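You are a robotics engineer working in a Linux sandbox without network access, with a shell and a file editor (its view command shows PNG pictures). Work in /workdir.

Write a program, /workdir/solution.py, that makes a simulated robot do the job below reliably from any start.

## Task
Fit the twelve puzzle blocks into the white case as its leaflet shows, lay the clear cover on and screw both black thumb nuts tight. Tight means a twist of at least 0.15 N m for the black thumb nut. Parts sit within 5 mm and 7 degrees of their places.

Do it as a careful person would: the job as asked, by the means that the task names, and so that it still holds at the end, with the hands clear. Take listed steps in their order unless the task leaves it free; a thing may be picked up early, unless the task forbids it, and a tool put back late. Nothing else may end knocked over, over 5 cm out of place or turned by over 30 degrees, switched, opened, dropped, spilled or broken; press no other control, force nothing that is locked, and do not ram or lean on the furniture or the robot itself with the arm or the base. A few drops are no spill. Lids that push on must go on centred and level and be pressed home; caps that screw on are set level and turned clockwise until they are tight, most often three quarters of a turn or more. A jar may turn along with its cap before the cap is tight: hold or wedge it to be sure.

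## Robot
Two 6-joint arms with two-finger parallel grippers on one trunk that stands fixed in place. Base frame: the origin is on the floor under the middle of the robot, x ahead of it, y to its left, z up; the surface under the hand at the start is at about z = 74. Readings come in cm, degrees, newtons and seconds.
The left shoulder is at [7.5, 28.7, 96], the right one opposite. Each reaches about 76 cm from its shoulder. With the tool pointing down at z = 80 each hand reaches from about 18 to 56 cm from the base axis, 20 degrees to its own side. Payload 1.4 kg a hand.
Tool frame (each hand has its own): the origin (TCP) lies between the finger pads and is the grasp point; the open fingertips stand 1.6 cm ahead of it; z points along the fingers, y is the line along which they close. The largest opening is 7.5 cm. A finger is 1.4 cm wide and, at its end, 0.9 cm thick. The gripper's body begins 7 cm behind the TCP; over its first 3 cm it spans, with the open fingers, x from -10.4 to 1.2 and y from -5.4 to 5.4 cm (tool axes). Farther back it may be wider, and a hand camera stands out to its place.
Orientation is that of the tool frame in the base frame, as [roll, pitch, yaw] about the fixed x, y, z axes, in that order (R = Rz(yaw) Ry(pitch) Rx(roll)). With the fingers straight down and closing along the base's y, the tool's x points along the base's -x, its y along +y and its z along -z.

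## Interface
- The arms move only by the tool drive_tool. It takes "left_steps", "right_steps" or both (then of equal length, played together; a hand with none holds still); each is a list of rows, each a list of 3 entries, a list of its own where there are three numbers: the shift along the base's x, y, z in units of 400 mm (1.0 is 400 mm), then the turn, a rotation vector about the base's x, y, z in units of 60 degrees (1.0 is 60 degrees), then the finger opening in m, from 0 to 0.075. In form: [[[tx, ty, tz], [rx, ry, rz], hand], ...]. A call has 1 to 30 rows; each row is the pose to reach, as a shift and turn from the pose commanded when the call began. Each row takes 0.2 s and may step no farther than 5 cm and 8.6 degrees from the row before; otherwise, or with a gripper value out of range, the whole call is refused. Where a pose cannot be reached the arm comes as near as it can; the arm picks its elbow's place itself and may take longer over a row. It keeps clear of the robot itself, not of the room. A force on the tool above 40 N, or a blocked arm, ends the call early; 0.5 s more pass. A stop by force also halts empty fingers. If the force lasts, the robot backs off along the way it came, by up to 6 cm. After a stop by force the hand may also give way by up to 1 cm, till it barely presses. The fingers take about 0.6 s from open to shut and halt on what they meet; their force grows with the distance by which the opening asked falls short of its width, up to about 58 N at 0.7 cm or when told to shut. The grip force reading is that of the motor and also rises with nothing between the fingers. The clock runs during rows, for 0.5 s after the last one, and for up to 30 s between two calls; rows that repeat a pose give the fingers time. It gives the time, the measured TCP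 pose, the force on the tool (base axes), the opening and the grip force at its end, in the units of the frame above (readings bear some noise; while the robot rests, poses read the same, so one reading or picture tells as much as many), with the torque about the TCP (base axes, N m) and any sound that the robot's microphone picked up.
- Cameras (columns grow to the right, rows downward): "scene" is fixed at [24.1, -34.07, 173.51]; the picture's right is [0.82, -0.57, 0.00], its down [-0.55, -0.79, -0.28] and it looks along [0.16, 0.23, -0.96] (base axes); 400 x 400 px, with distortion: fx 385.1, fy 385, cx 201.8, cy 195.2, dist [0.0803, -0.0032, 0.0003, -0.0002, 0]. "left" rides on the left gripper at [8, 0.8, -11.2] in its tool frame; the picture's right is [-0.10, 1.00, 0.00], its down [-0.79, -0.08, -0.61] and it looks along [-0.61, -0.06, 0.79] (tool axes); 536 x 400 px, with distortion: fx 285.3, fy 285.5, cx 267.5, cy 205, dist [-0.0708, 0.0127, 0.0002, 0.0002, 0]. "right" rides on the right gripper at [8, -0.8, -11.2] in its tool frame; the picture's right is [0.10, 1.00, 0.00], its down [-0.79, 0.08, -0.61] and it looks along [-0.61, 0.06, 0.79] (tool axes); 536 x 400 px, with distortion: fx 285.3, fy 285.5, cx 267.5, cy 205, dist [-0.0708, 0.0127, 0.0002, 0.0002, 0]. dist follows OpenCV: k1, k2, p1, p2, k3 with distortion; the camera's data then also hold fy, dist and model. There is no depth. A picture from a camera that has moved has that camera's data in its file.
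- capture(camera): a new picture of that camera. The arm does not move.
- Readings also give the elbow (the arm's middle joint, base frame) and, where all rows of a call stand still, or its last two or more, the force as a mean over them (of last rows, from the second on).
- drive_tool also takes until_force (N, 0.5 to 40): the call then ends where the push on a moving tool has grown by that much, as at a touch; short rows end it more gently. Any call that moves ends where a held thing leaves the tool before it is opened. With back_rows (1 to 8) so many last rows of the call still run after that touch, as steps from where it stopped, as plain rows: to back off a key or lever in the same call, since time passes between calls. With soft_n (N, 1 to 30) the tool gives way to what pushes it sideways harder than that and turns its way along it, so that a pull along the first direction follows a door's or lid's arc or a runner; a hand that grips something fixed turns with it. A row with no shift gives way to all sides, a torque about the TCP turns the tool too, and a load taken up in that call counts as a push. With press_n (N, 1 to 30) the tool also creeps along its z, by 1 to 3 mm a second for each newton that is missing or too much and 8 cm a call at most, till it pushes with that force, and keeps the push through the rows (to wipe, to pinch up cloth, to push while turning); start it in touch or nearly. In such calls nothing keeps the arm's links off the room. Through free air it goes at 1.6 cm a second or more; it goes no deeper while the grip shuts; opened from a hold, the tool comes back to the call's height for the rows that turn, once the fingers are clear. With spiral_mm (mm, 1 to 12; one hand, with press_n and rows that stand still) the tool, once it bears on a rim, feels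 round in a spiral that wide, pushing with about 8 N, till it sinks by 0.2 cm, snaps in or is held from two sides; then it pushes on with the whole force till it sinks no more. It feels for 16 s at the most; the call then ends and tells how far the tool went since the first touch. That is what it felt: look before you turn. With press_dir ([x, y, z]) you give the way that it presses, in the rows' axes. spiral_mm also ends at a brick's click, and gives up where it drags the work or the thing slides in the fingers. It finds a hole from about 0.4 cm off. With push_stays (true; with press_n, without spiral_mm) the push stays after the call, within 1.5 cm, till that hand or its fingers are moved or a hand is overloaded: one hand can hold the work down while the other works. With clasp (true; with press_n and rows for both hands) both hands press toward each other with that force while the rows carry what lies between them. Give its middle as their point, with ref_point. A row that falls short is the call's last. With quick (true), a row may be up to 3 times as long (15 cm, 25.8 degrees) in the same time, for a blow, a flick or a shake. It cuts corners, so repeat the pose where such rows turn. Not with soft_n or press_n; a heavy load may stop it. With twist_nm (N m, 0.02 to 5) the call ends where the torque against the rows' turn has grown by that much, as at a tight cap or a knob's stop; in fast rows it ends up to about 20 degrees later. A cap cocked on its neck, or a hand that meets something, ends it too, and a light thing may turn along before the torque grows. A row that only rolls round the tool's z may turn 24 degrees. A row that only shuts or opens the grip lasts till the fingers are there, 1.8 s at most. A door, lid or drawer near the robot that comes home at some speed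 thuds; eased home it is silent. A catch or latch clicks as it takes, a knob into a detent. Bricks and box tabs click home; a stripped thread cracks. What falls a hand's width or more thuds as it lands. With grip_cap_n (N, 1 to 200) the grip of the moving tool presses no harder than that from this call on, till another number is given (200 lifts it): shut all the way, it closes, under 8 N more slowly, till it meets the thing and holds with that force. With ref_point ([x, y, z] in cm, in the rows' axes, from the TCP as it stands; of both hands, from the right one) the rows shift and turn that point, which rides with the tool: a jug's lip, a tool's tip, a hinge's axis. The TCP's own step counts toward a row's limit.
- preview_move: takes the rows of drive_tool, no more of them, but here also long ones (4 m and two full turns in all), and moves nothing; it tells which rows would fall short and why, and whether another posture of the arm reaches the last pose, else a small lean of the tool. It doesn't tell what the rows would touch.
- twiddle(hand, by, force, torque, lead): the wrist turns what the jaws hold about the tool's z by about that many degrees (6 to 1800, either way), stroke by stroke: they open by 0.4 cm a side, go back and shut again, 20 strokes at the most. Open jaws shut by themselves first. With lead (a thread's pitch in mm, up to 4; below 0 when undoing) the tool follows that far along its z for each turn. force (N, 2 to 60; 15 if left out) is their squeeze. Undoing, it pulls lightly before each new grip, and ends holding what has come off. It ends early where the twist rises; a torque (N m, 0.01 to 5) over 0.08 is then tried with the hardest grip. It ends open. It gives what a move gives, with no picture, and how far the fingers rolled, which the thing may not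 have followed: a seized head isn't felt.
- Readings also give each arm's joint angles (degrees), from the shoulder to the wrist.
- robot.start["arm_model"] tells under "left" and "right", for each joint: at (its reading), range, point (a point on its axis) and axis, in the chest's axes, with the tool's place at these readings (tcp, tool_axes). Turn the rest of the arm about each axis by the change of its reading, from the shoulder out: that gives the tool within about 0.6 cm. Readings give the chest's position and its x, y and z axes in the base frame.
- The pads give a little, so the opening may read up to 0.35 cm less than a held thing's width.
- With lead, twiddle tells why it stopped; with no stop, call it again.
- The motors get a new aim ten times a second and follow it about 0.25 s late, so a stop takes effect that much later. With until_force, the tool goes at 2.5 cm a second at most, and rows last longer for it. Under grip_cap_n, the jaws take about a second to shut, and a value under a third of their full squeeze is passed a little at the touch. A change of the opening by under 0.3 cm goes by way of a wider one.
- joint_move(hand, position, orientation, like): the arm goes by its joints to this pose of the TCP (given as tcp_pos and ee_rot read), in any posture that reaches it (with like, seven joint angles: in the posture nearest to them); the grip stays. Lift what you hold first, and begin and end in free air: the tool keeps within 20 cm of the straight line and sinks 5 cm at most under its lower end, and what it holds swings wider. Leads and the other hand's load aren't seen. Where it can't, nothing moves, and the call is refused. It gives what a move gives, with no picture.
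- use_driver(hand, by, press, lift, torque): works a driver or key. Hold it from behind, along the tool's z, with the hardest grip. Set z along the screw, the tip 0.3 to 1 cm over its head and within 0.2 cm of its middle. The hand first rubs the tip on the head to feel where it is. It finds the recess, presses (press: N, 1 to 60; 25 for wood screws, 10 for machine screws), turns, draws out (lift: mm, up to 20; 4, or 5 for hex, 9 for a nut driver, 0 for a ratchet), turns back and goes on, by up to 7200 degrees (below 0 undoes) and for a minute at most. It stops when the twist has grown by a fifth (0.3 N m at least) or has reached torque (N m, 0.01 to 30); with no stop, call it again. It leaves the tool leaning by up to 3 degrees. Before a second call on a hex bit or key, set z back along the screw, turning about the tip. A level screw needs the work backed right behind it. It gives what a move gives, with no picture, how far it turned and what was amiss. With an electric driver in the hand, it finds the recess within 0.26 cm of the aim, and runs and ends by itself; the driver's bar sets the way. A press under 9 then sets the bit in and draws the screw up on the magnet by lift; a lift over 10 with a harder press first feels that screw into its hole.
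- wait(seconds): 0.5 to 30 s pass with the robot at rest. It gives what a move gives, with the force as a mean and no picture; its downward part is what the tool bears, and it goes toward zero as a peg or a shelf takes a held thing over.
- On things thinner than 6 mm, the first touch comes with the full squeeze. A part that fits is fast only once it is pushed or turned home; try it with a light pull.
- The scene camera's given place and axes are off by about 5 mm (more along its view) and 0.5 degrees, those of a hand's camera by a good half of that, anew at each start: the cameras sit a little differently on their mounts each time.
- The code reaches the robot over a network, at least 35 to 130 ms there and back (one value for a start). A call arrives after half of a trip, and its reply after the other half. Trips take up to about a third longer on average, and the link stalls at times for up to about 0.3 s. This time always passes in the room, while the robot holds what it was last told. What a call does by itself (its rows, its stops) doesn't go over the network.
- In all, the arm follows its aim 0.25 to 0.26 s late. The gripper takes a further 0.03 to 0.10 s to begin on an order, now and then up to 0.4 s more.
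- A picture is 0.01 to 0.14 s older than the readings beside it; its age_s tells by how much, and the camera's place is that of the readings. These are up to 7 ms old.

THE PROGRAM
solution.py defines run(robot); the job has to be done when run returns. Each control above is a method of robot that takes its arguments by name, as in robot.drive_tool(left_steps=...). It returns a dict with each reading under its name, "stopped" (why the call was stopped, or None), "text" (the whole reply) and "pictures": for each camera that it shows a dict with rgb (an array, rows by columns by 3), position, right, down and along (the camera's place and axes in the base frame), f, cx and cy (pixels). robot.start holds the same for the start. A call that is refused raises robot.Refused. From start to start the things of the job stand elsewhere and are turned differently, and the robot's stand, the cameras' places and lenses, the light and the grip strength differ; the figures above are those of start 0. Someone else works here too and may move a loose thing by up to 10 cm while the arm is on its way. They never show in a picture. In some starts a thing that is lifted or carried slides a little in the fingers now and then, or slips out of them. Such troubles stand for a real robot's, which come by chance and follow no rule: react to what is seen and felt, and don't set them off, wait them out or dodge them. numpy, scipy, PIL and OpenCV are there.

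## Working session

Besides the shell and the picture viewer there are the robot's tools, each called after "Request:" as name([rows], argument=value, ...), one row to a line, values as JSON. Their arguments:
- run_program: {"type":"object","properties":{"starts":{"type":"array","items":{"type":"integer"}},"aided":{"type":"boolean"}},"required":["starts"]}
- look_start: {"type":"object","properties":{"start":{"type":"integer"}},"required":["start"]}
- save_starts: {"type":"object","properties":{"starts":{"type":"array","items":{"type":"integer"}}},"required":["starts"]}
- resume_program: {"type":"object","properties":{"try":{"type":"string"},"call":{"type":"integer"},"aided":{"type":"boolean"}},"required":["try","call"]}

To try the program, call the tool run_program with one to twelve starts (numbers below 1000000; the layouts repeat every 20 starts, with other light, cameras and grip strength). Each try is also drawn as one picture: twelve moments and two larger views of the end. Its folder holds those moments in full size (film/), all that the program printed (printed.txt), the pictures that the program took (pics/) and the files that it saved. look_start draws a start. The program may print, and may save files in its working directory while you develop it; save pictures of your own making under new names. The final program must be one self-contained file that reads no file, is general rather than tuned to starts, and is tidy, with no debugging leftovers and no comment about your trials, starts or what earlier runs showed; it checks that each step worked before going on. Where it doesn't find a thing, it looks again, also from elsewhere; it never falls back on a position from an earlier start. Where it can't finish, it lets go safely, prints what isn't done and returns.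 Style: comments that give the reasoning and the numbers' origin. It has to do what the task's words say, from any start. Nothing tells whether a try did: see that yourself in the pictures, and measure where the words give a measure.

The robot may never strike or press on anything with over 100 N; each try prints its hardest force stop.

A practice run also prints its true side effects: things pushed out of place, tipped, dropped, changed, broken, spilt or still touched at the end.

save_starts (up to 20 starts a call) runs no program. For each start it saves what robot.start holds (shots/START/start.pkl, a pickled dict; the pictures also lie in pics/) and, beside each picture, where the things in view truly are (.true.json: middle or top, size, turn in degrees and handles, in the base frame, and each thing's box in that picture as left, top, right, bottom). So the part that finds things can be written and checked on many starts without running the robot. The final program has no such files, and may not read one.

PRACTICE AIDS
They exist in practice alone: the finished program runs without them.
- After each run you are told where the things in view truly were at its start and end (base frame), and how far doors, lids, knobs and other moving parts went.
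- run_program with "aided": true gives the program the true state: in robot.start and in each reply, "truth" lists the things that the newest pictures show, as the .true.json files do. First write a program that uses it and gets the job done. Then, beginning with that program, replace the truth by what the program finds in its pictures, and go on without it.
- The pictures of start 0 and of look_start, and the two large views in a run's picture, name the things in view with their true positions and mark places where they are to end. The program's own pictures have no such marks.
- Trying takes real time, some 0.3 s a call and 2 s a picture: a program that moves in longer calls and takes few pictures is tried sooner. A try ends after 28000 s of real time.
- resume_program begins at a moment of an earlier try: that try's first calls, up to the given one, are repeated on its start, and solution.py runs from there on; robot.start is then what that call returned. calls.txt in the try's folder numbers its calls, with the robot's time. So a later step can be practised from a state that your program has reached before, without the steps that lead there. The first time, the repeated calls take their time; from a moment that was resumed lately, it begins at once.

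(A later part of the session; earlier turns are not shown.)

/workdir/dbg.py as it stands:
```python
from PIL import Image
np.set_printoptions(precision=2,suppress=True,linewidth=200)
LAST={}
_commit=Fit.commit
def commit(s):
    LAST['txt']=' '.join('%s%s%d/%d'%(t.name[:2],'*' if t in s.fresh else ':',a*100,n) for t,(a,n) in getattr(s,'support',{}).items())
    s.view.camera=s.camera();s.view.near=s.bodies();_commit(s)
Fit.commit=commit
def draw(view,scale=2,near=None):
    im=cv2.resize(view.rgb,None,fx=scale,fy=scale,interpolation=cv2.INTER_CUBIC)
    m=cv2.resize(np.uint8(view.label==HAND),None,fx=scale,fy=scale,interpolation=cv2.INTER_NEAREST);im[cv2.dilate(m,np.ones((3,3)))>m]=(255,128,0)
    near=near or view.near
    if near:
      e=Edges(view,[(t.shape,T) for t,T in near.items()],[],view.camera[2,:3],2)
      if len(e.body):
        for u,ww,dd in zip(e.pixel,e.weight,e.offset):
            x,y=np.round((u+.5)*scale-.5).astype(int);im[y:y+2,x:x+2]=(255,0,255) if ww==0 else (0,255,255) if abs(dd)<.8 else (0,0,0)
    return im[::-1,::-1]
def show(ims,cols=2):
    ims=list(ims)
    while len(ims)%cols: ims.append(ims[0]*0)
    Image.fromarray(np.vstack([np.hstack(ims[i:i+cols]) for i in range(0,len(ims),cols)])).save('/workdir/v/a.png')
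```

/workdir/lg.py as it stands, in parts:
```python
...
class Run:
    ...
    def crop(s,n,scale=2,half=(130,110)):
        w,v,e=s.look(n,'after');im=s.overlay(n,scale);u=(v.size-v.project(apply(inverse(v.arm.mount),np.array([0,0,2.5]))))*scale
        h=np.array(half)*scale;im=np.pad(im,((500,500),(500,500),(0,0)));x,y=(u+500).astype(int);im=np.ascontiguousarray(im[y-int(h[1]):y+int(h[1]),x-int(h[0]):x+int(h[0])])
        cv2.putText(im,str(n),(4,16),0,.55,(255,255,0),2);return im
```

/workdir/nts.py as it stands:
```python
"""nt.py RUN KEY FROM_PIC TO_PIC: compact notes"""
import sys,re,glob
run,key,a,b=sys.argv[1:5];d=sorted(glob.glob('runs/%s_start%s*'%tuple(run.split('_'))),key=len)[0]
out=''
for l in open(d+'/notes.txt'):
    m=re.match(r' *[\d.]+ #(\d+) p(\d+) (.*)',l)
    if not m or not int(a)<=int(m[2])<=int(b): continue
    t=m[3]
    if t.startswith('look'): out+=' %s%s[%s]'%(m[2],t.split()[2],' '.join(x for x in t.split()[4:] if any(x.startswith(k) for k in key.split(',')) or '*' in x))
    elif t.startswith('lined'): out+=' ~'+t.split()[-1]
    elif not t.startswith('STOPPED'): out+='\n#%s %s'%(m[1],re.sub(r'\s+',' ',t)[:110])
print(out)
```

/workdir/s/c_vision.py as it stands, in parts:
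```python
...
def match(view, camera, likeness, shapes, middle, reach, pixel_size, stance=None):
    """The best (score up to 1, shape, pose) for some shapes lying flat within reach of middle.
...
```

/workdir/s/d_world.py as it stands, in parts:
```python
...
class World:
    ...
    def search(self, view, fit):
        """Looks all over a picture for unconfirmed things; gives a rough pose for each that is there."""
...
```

Request:
run_program(starts=[1,2,6,7], aided=true)

```text
start 1: the program ran to its end; ended at 733 s after 284 calls; force stops 0; side effects: none; picture: runs/023_start1/film.png
truly, at the start (base frame, cm): puzzle case middle [38.0, -4.9, 75.9], turned -86.0 degrees; straight puzzle block middle [52.2, 26.4, 74.9], turned -7.0 degrees; squat puzzle block middle [32.4, 20.7, 74.9], turned 3.0 degrees; branched puzzle block middle [51.2, -28.6, 74.9], turned -112.0 degrees; corner puzzle block middle [31.6, -35.8, 74.9], turned 151.0 degrees; elbow puzzle block middle [59.5, -32.8, 74.9], turned 149.0 degrees; cross puzzle block middle [44.3, 25.7, 74.9], turned -69.0 degrees; forked puzzle block middle [31.5, -25.5, 74.9], turned 160.0 degrees; zigzag puzzle block middle [42.0, 15.7, 74.9], turned -37.0 degrees; arch puzzle block middle [43.4, -21.6, 74.9], turned -39.0 degrees; hammer puzzle block middle [50.7, 14.9, 74.9], turned -139.0 degrees; stair puzzle block middle [68.2, 23.8, 74.9], turned 62.0 degrees; stepped puzzle block middle [44.6, -30.7, 74.9], turned 95.0 degrees; window cover middle [51.5, -6.0, 75.1], turned -90.0 degrees; black thumb nut middle [30.2, 12.0, 74.7], turned 20.0 degrees; black thumb nut middle [32.0, 27.1, 74.7], turned 17.0 degrees
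truly, at the end (base frame, cm): puzzle case middle [37.9, -4.9, 75.9], turned -86.0 degrees; straight puzzle block middle [39.7, 19.0, 74.9], turned -5.0 degrees; squat puzzle block middle [37.3, 14.4, 74.9], turned 26.0 degrees; branched puzzle block middle [51.2, -28.6, 74.9], turned -112.0 degrees; corner puzzle block middle [31.6, -35.8, 74.9], turned 151.0 degrees; elbow puzzle block middle [38.3, -21.5, 75.0], turned 64.0 degrees; cross puzzle block middle [44.3, 25.7, 74.9], turned -69.0 degrees; forked puzzle block middle [30.7, -25.7, 74.9], turned 176.0 degrees; zigzag puzzle block middle [45.7, 7.7, 75.1], turned -38.0 degrees; arch puzzle block middle [42.3, -25.9, 74.9], turned 40.0 degrees; hammer puzzle block middle [37.8, 8.5, 74.9], turned -94.0 degrees; stair puzzle block middle [68.2, 23.8, 74.9], turned 62.0 degrees; stepped puzzle block middle [44.6, -30.7, 74.9], turned 95.0 degrees; window cover middle [51.5, -6.0, 75.1], turned -90.0 degrees; black thumb nut middle [30.2, 12.0, 74.7], turned 20.0 degrees; black thumb nut middle [32.0, 27.1, 74.7], turned 17.0 degrees
Held up, as the L is not where it was.
Held up, as the L is not where it was.
sim 733 real 930 cpu 223 pics 113

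start 2: the program ran to its end; ended at 516 s after 215 calls; force stops 0; side effects: none; picture: runs/023_start2/film.png
truly, at the start (base frame, cm): puzzle case middle [34.9, 4.5, 75.9], turned -91.0 degrees; straight puzzle block middle [53.5, 32.7, 74.9], turned -69.0 degrees; squat puzzle block middle [43.5, 32.1, 74.9], turned -97.0 degrees; branched puzzle block middle [48.3, -23.4, 74.9], turned 157.0 degrees; corner puzzle block middle [34.9, -26.0, 74.9], turned 159.0 degrees; elbow puzzle block middle [60.2, -22.9, 74.9], turned 17.0 degrees; cross puzzle block middle [63.0, 30.5, 74.9], turned 155.0 degrees; forked puzzle block middle [31.6, -18.2, 74.9], turned -4.0 degrees; zigzag puzzle block middle [32.8, 36.8, 74.9], turned 9.0 degrees; arch puzzle block middle [51.4, -10.9, 74.9], turned 51.0 degrees; hammer puzzle block middle [46.0, 23.4, 74.9], turned 82.0 degrees; stair puzzle block middle [36.8, 24.2, 74.9], turned -60.0 degrees; stepped puzzle block middle [39.9, -12.9, 74.9], turned -145.0 degrees; window cover middle [50.7, 5.8, 75.1], turned -84.0 degrees; black thumb nut middle [55.3, 26.4, 74.7], turned 151.0 degrees; black thumb nut middle [29.4, 21.9, 74.7], turned 14.0 degrees
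truly, at the end (base frame, cm): puzzle case middle [34.9, 4.5, 75.9], turned -91.0 degrees; straight puzzle block middle [55.6, 31.1, 74.8], turned -142.0 degrees; squat puzzle block middle [43.5, 32.1, 74.9], turned -97.0 degrees; corner puzzle block middle [48.1, -18.4, 74.9], turned 149.0 degrees; elbow puzzle block middle [65.7, -26.3, 74.9], turned 17.0 degrees; cross puzzle block middle [63.0, 30.5, 74.9], turned 155.0 degrees; forked puzzle block middle [31.6, -18.2, 74.9], turned -4.0 degrees; zigzag puzzle block middle [33.4, 30.7, 74.9], turned 31.0 degrees; arch puzzle block middle [50.0, -11.3, 74.9], turned 109.0 degrees; hammer puzzle block middle [46.0, 23.4, 74.9], turned 82.0 degrees; stair puzzle block middle [36.8, 24.2, 74.9], turned -60.0 degrees; stepped puzzle block middle [39.9, -12.9, 74.9], turned -145.0 degrees; window cover middle [50.7, 5.8, 75.1], turned -84.0 degrees; black thumb nut middle [55.6, 25.6, 74.7], turned 148.0 degrees; black thumb nut middle [29.4, 21.9, 74.7], turned 14.0 degrees; brass thumb nut middle [36.5, -33.5, 74.7], turned 0.0 degrees
Held up, as the left arm did not get there (out of reach).
Held up, as the left arm did not get there (out of reach).
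Held up, as the L is not where it was.
sim 516 real 732 cpu 164 pics 88

start 6: the program ran to its end; ended at 578 s after 232 calls; force stops 0; side effects: none; picture: runs/023_start6/film.png
truly, at the start (base frame, cm): puzzle case middle [29.5, -11.2, 75.9], turned -89.0 degrees; straight puzzle block middle [42.5, 8.0, 74.9], turned 41.0 degrees; squat puzzle block middle [33.6, 19.6, 74.9], turned 73.0 degrees; branched puzzle block middle [50.8, -29.1, 74.9], turned -84.0 degrees; corner puzzle block middle [55.6, -39.5, 74.9], turned 64.0 degrees; elbow puzzle block middle [44.5, -37.5, 74.9], turned -99.0 degrees; cross puzzle block middle [43.3, 22.4, 74.9], turned 87.0 degrees; forked puzzle block middle [27.5, -42.5, 74.9], turned 79.0 degrees; zigzag puzzle block middle [25.2, 7.9, 74.9], turned -10.0 degrees; arch puzzle block middle [25.0, -33.0, 74.9], turned 65.0 degrees; hammer puzzle block middle [53.8, 23.3, 74.9], turned 164.0 degrees; stair puzzle block middle [58.9, 15.5, 74.9], turned 89.0 degrees; stepped puzzle block middle [35.8, -28.9, 74.9], turned -70.0 degrees; window cover middle [43.5, -10.8, 75.1], turned -94.0 degrees; black thumb nut middle [34.3, 6.1, 74.7], turned 84.0 degrees; black thumb nut middle [52.7, 15.6, 74.7], turned -174.0 degrees
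truly, at the end (base frame, cm): puzzle case middle [29.5, -11.2, 75.9], turned -89.0 degrees; straight puzzle block middle [48.6, 8.8, 74.8], turned 76.0 degrees; squat puzzle block middle [35.6, 10.8, 74.9], turned -28.0 degrees; branched puzzle block middle [38.3, -37.1, 74.9], turned 128.0 degrees; corner puzzle block middle [41.0, 8.6, 74.9], turned 0.0 degrees; elbow puzzle block middle [40.4, -33.7, 74.9], turned -61.0 degrees; cross puzzle block middle [43.3, 22.4, 74.9], turned 87.0 degrees; forked puzzle block middle [27.5, -42.5, 74.9], turned 79.0 degrees; zigzag puzzle block middle [25.2, 7.9, 74.9], turned -10.0 degrees; arch puzzle block middle [39.3, 17.4, 74.9], turned 49.0 degrees; hammer puzzle block middle [53.8, 23.3, 74.9], turned 164.0 degrees; stair puzzle block middle [58.9, 15.5, 74.9], turned 89.0 degrees; stepped puzzle block middle [35.8, -28.9, 74.9], turned -70.0 degrees; window cover middle [43.5, -10.8, 75.1], turned -94.0 degrees; black thumb nut middle [34.3, 6.1, 74.7], turned 84.0 degrees; black thumb nut middle [52.7, 15.6, 74.7], turned -174.0 degrees
Held up, as the right arm did not get there (out of reach).
sim 578 real 765 cpu 170 pics 94

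start 7: the program ran to its end; ended at 889 s after 362 calls; force stops 0; side effects: none; picture: runs/023_start7/film.png
truly, at the start (base frame, cm): puzzle case middle [36.6, -2.3, 75.9], turned 83.0 degrees; straight puzzle block middle [60.8, 30.5, 74.9], turned 86.0 degrees; squat puzzle block middle [29.4, 19.4, 74.9], turned -52.0 degrees; branched puzzle block middle [55.1, -22.4, 74.9], turned -91.0 degrees; corner puzzle block middle [41.2, -32.8, 74.9], turned -95.0 degrees; elbow puzzle block middle [42.0, -24.1, 74.9], turned 20.0 degrees; cross puzzle block middle [34.9, 26.6, 74.9], turned -164.0 degrees; forked puzzle block middle [32.8, -24.8, 74.9], turned -174.0 degrees; zigzag puzzle block middle [50.4, 16.2, 74.9], turned 67.0 degrees; arch puzzle block middle [34.3, -36.9, 74.9], turned 178.0 degrees; hammer puzzle block middle [66.4, 24.0, 74.9], turned 156.0 degrees; stair puzzle block middle [51.5, 24.3, 74.9], turned 144.0 degrees; stepped puzzle block middle [49.0, -32.6, 74.9], turned 53.0 degrees; window cover middle [50.7, -5.7, 75.1], turned -92.0 degrees; black thumb nut middle [33.3, 12.9, 74.7], turned 114.0 degrees; black thumb nut middle [40.2, 18.6, 74.7], turned -10.0 degrees
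truly, at the end (base frame, cm): puzzle case middle [36.6, -2.3, 75.9], turned 83.0 degrees; straight puzzle block middle [41.0, -28.1, 74.8], turned 154.0 degrees; squat puzzle block middle [29.4, 19.4, 74.9], turned -52.0 degrees; corner puzzle block middle [41.2, -32.8, 74.9], turned -95.0 degrees; elbow puzzle block middle [42.0, -24.1, 74.9], turned 20.0 degrees; cross puzzle block middle [34.9, 26.6, 74.9], turned -164.0 degrees; forked puzzle block middle [33.4, -32.0, 74.9], turned 177.0 degrees; arch puzzle block middle [50.4, -26.5, 74.9], turned -164.0 degrees; hammer puzzle block middle [66.4, 24.0, 74.9], turned 156.0 degrees; stair puzzle block middle [51.5, 24.3, 74.9], turned 144.0 degrees; window cover middle [50.7, -5.7, 75.1], turned -92.0 degrees; black thumb nut middle [33.3, 12.9, 74.7], turned 114.0 degrees; brass thumb nut middle [36.5, -43.5, 74.7], turned 0.0 degrees; clamp bar middle [44.6, -54.0, 74.4], turned -90.0 degrees; valve gasket middle [53.0, -43.0, 75.3], turned -90.0 degrees; valve gasket middle [53.0, -48.0, 75.3], turned -90.0 degrees
Held up, as the N is not where it was.
Held up, as the N is not where it was.
Held up, as the F is not where it was.
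sim 889 real 1104 cpu 265 pics 145
```

```bash
cd /workdir; grep -m1 STATE runs/023_start1/notes.txt | cut -c1-400; cat > t29.py <<'E'
import re,sys,glob
for d in sys.argv[1:]:
    out=d
    for l in open('runs/%s_start%s/notes.txt'%tuple(d.split('_'))):
        m=re.match(r' *[\d.]+ #(\d+) p(\d+) (.*)',l)
        if not m: continue
        t=m[3]
        if t.startswith('TOSSED'): out+='\n'+t[7:]+':'
        elif t.startswith('fallen'):
            a=t.split();out+=' p%s[%s %.2f]'%(m[2],re.search(r'lean (\d+)',t)[1],float(a[-2])/max(1,float(a[-1])))
        elif t.startswith('STATE'):
            z=re.search(r"'middle': \[([-\d., ]+)\]",t);out+=' (z%s)'%(z[1].split(',')[2].strip() if z else '?')
        elif t.startswith(('RIGHT','WRONG','GAVE')): out+=' '+t.split()[0][0]+('!' if 'None' in t else '')
        elif t.startswith('TROUBLE'): out+=' <p%s %s>'%(m[2],t[-14:])
    print(out)
E
python3 t29.py 023_1 023_2 023_6 023_7
```

```text
 140.9 #54 p22 STATE I [ 36.35 -29.84  74.  ] lean 0 [0. 0.] {'centre': [37.5, -29.2, 74.9], 'size': [1.5, 7.9, 1.8], 'yaw': 104.0, 'tilt': 0, 'foot_top_z': [74.0, 75.8]}
023_1
I: p22[0 0.95] (z?)
Z: p30[6 0.94] (z?)
U: p38[1 0.97] (z?)
L: p45[178 0.95] (z?) R p54[102 1.00] (z?) W <p55 t where it was> p62[153 0.93] (z?) R p72[90 0.73] (z?) R <p74 t where it was> p81[178 0.97] (z?) R p90[93 0.98] (z?)
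T: p98[2 0.97] (z?)
P: p105[1 0.97] (z?)
I: p113[3 0.96] (z?)
023_2
I: p21[95 0.98] (z?) R p27[85 0.98] (z?) R p34[96 0.99] (z?) R p41[86 0.98] (z?) R p48[95 0.98] (z?) R p54[84 0.97] (z?)
U: p62[0 0.93] (z?)
Y: p70[1 0.94] (z?) <p74 (out of reach)> <p75 (out of reach)> (z?) <p79 t where it was> (z?)
V: p88[0 0.91] (z?)
023_6
I: p22[91 0.97] (z?) R p29[91 0.98] (z?) R p36[91 0.98] (z?) R p42[91 0.99] (z?) R p49[89 0.98] (z?) R p56[92 0.97] (z?)
P: p64[3 0.95] (z?)
L: p72[0 0.95] (z?)
Y: p80[2 0.95] (z?) <p83 (out of reach)> (z?)
U: p94[1 0.92] (z?)
023_7
I: p22[1 0.96] (z?)
U: p29[1 0.93] (z?)
Z: p37[177 0.96] (z?) R p45[90 0.97] (z?) W p52[177 0.94] (z?) R p60[92 0.94] (z?) R p67[90 0.95] (z?) R p74[92 0.94] (z?)
Y: p82[1 0.95] (z?)
N: p90[90 0.91] (z?) W <p92 t where it was> (z?) R <p95 t where it was> (z?) R p103[46 0.78] (z?) <p104 t where it was> (z?)
I: p113[90 0.98] (z?) R p119[94 0.96] (z?) R p126[89 0.98] (z?) R p132[94 0.97] (z?) R p138[88 0.98] (z?) R p145[87 0.98] (z?)
```

```bash
cd /workdir; sed -i "s/z=re.search(r\"'middle.*/z=re.search(r\"'tilt': (\\\\d+)\",t);out+=' (%s)'%(z[1] if z else '?')/" t29.py; python3 t29.py 023_1 023_2 023_6 023_7; grep -E "STATE I|dragged|down " runs/023_start6/notes.txt | head -14 | cut -c1-170; cat > t27.py <<'E'
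from lg import *
r=Run('023_6')
ims=[r.crop(n,2,(100,80)) for n in (24,25,26,31,32,33)]
r=Run('023_1');ims+=[r.crop(n,2,(100,80)) for n in (55,74)]
show(ims,4)
E
OMP_NUM_THREADS=1 python3 t27.py
```

```text
023_1
I: p22[0 0.95] (0)
Z: p30[6 0.94] (6)
U: p38[1 0.97] (0)
L: p45[178 0.95] (180) R p54[102 1.00] (136) W <p55 t where it was> p62[153 0.93] (140) R p72[90 0.73] (144) R <p74 t where it was> p81[178 0.97] (180) R p90[93 0.98] (90)
T: p98[2 0.97] (0)
P: p105[1 0.97] (0)
I: p113[3 0.96] (0)
023_2
I: p21[95 0.98] (90) R p27[85 0.98] (90) R p34[96 0.99] (90) R p41[86 0.98] (90) R p48[95 0.98] (90) R p54[84 0.97] (90)
U: p62[0 0.93] (0)
Y: p70[1 0.94] (0) <p74 (out of reach)> <p75 (out of reach)> (0) <p79 t where it was> (0)
V: p88[0 0.91] (0)
023_6
I: p22[91 0.97] (90) R p29[91 0.98] (90) R p36[91 0.98] (90) R p42[91 0.99] (90) R p49[89 0.98] (90) R p56[92 0.97] (90)
P: p64[3 0.95] (0)
L: p72[0 0.95] (0)
Y: p80[2 0.95] (0) <p83 (out of reach)> (0)
U: p94[1 0.92] (0)
023_7
I: p22[1 0.96] (0)
U: p29[1 0.93] (0)
Z: p37[177 0.96] (180) R p45[90 0.97] (90) W p52[177 0.94] (180) R p60[92 0.94] (90) R p67[90 0.95] (90) R p74[92 0.94] (90)
Y: p82[1 0.95] (0)
N: p90[90 0.91] (90) W <p92 t where it was> (90) R <p95 t where it was> (90) R p103[46 0.78] (90) <p104 t where it was> (0)
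I: p113[90 0.98] (90) R p119[94 0.96] (90) R p126[89 0.98] (90) R p132[94 0.97] (90) R p138[88 0.98] (90) R p145[87 0.98] (90)
  97.4 #39 p17 down [-0.13  0.13 -0.14]
 126.7 #52 p22 STATE I [44.71  9.85 74.78] lean 91 [ 0.97 -0.24] {'centre': [46.0, 9.9, 74.8], 'size': [1.5, 7.9, 1.8], 'yaw': 178.0, 'tilt': 90, 'foot_top_z': [74.0, 75.
 146.1 #59 p25 down [0.03 0.81 4.37]
 148.3 #60 p25 dragged [15.84 -4.67  9.41] [ 0.7 -1.3  3.9]
 164.4 #68 p29 STATE I [46.6   9.41 74.83] lean 91 [-0.97  0.24] {'centre': [46.0, 9.9, 74.8], 'size': [1.5, 7.9, 1.8], 'yaw': 166.0, 'tilt': 90, 'foot_top_z': [74.0, 75.
 186.3 #75 p32 down [ 1.49 -0.84  4.58]
 188.5 #76 p32 dragged [-3.95 -0.19  9.11] [-2.3  1.1  4. ]
 205.6 #84 p36 STATE I [46.01  9.29 74.77] lean 91 [ 0.97 -0.24] {'centre': [47.3, 9.4, 74.8], 'size': [1.5, 7.9, 1.8], 'yaw': 2.0, 'tilt': 90, 'foot_top_z': [74.0, 75.5]
 220.9 #89 p38 down [ 0.54 -0.86  5.49]
 223.1 #90 p38 dragged [16.12 -5.76 10.35] [1.9 0.7 3.9]
 238.9 #98 p42 STATE I [45.95  9.38 74.81] lean 91 [ 0.97 -0.25] {'centre': [47.2, 9.4, 74.8], 'size': [1.5, 7.9, 1.8], 'yaw': 168.0, 'tilt': 90, 'foot_top_z': [74.0, 75.
 262.6 #105 p45 down [ 1.17 -0.68  4.59]
 264.8 #106 p45 dragged [17.2  -4.95  9.52] [1.1 0.1 3.9]
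 281.0 #114 p49 STATE I [47.74  8.9  74.81] lean 89 [-0.97  0.23] {'centre': [47.1, 9.4, 74.8], 'size': [1.5, 7.9, 1.8], 'yaw': 169.0, 'tilt': 90, 'foot_top_z': [74.0, 75
```

View /workdir/v/a.png

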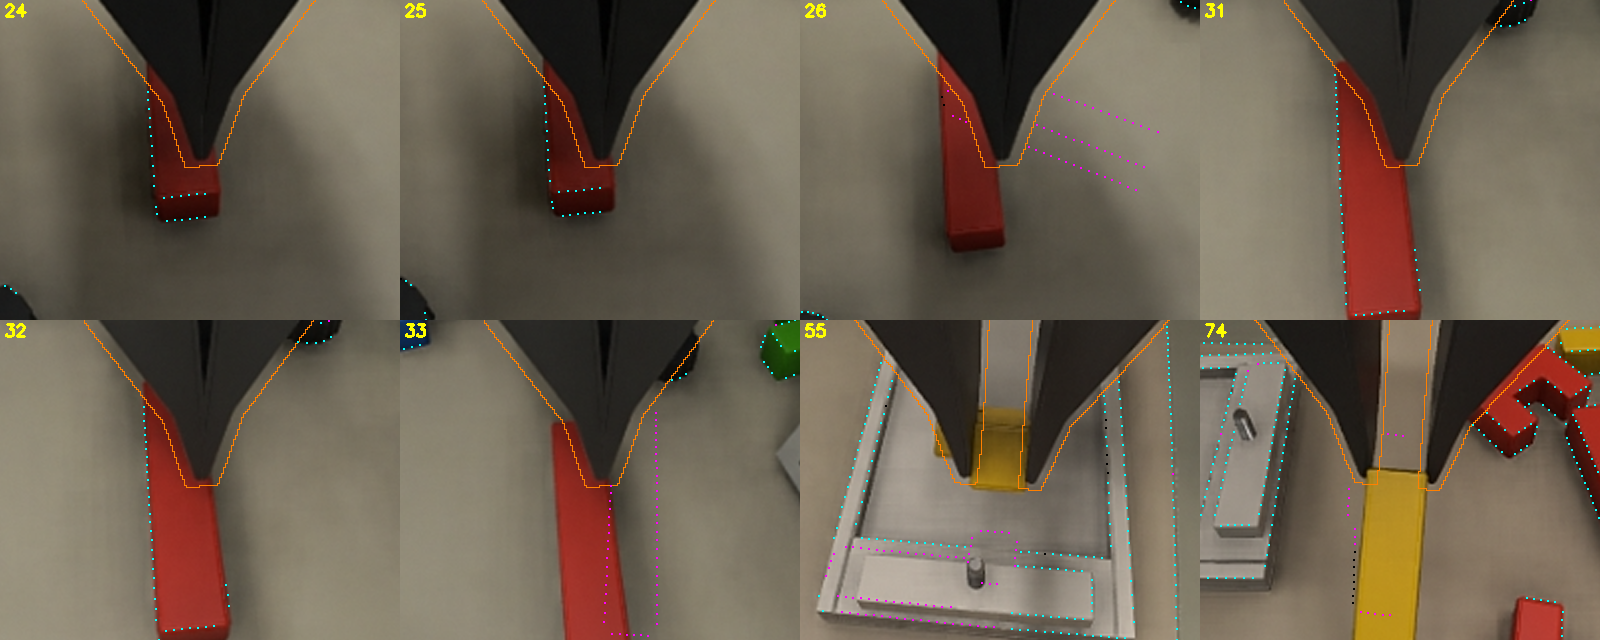

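```bash
cd /workdir; python3 nts.py 023_7 N 88 105 | cut -c1-150 | grep -v stances; cat > t27.py <<'E'
from lg import *
r=Run('023_7')
ims=[r.crop(n,2,(100,80)) for n in (91,92,94,95,46,61)]
r=Run('023_1');ims+=[r.crop(n,2,(100,80)) for n in (50,51)]
show(ims,4)
E
OMP_NUM_THREADS=1 python3 t27.py
```

```text
 88l[N:2/46] 89l[N:0/40] 90l[N:2/41]
#231 fallen N [45.47 20.7 75.52] lean 90 [ 0.86 -0.5 ] 4879.0 5353.0
#231 STATE N [45.47 20.7 75.52] lean 90 [ 0.86 -0.5 ] {'centre': [46.6, 19.8, 75.4], 'size': [6.3, 3.1, 1.8], 'yaw'
#231 WRONG WAY 91l[N:100/24] 92l[N:59/37]
#235 TROUBLE the N is not where it was 93l[N:100/24]
#237 STATE N [45.5 20.6 75.5] lean 90 [ 0.9 -0.44] {'centre': [46.6, 19.8, 75.4], 'size': [6.3, 3.1, 1.8], 'yaw': 6
#237 RIGHT N 90 left 94l[N:81/22] 95l[N:51/27]
#241 TROUBLE the N is not where it was 96l[N:90/22]
#243 STATE N [45.5 20.6 75.49] lean 90 [ 0.9 -0.44] {'centre': [46.6, 19.8, 75.4], 'size': [6.3, 3.1, 1.8], 'yaw': 
#243 RIGHT N 90 left 97l[N:79/29] 98l[N:73/26] ~1.95 99l[N:75/28] ~0.68
#251 down [ 0.41 -0.66 5.02]
#252 dragged [14.93 -6.08 9.97] [ 0.3 -1.2 5.4] 100l[N:0/37] 101l[N*79/29] 102l[N:31/47] 103l[N:53/32]
#260 fallen N [45.39 20.34 75.54] lean 46 [ 0.62 -0.36] 5291.0 6773.0
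#260 STATE N [45.39 20.34 75.54] lean 46 [ 0.62 -0.36] {'centre': [46.7, 19.8, 75.4], 'size': [6.3, 3.1, 1.8], 'yaw 104r[F*97/34]
#263 TROUBLE the F is not where it was 105r[]
#264 STATE F [ 32.66 -31.69 74. ] lean 0 [0. 0.] {'centre': [33.4, -32.0, 74.9], 'size': [4.7, 4.7, 1.8], 'yaw': 17
```

View /workdir/v/a.png

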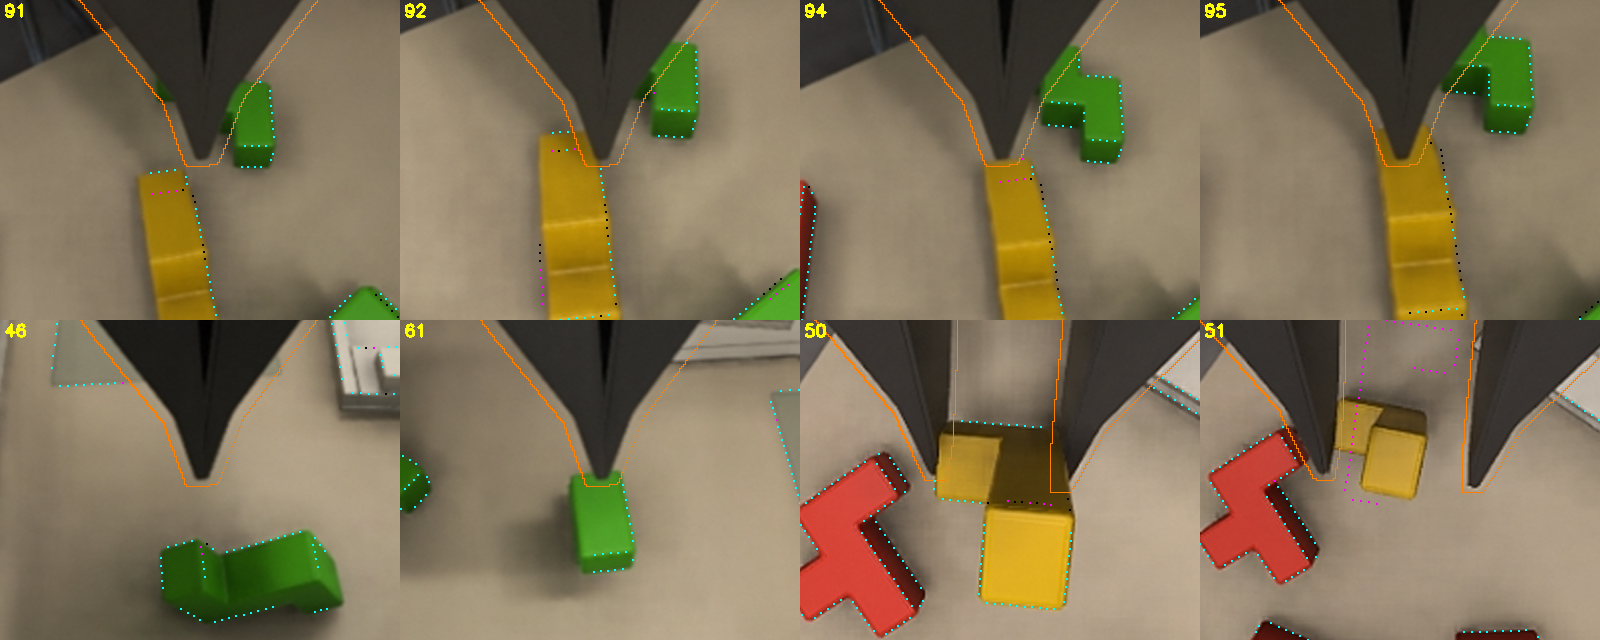

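```bash
cd /workdir; ls; cat build.sh; wc -l s/*; ls runs | tail -20
```

```text
__pycache__
an1.py
an10.py
an11.py
an12.py
an13.py
an14.py
an2.py
an3.py
an4.py
an5.py
an5b.py
an6.py
an7.py
an8.py
an9.py
bench.pkl
build.sh
dbg.py
dev.py
ed.py
fing.pkl
lg.py
mkstate.py
mock.py
mont.py
nts.py
pics
runs
s
s_bak0
s_bak1
s_bak2
s_bak3
s_bak4
s_bak5
s_bak6
s_bak7
shots
solution.py
src
start0
t1.py
t10.py
t11.py
t12.py
t13.py
t14.py
t15.py
t16.py
t17.py
t18.py
t19.py
t1b.py
t2.py
t20.py
t21.py
t22.py
t23.py
t24.py
t25.py
t26.py
t27.py
t28.py
t29.py
t3.py
t3b.py
t4.py
t5.py
t6.py
t7.py
t8.py
t9.py
tape.pkl
tr.py
v
x
#!/bin/bash
# build.sh [experiment.py...]: solution.py = parts + wrapper + experiments; without arguments the final file
cd /workdir
if [ -n "$1" ]; then cat s/?_*.py dev.py "$@" > solution.py
else cat s/?_*.py | grep -vE '^\s*(note\(|note_|dump\()' | sed -e :a -e '/^\n*$/{$d;N;ba' -e '}' > solution.py; fi
python3 -m py_compile solution.py && wc -l solution.py
   171 s/a_geom.py
   219 s/b_shapes.py
   384 s/c_vision.py
   443 s/d_world.py
   178 s/e_arm.py
   438 s/f_plan.py
   331 s/g_job.py
   225 s/h_job.py
  2389 total
021_start10
021_start2
021_start6
021_start7
022_start40
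022_start43
022_start44
022_start45
022_start48
022_start51
022_start52
022_start53
022_start55
022_start56
022_start57
022_start59
023_start1
023_start2
023_start6
023_start7
```

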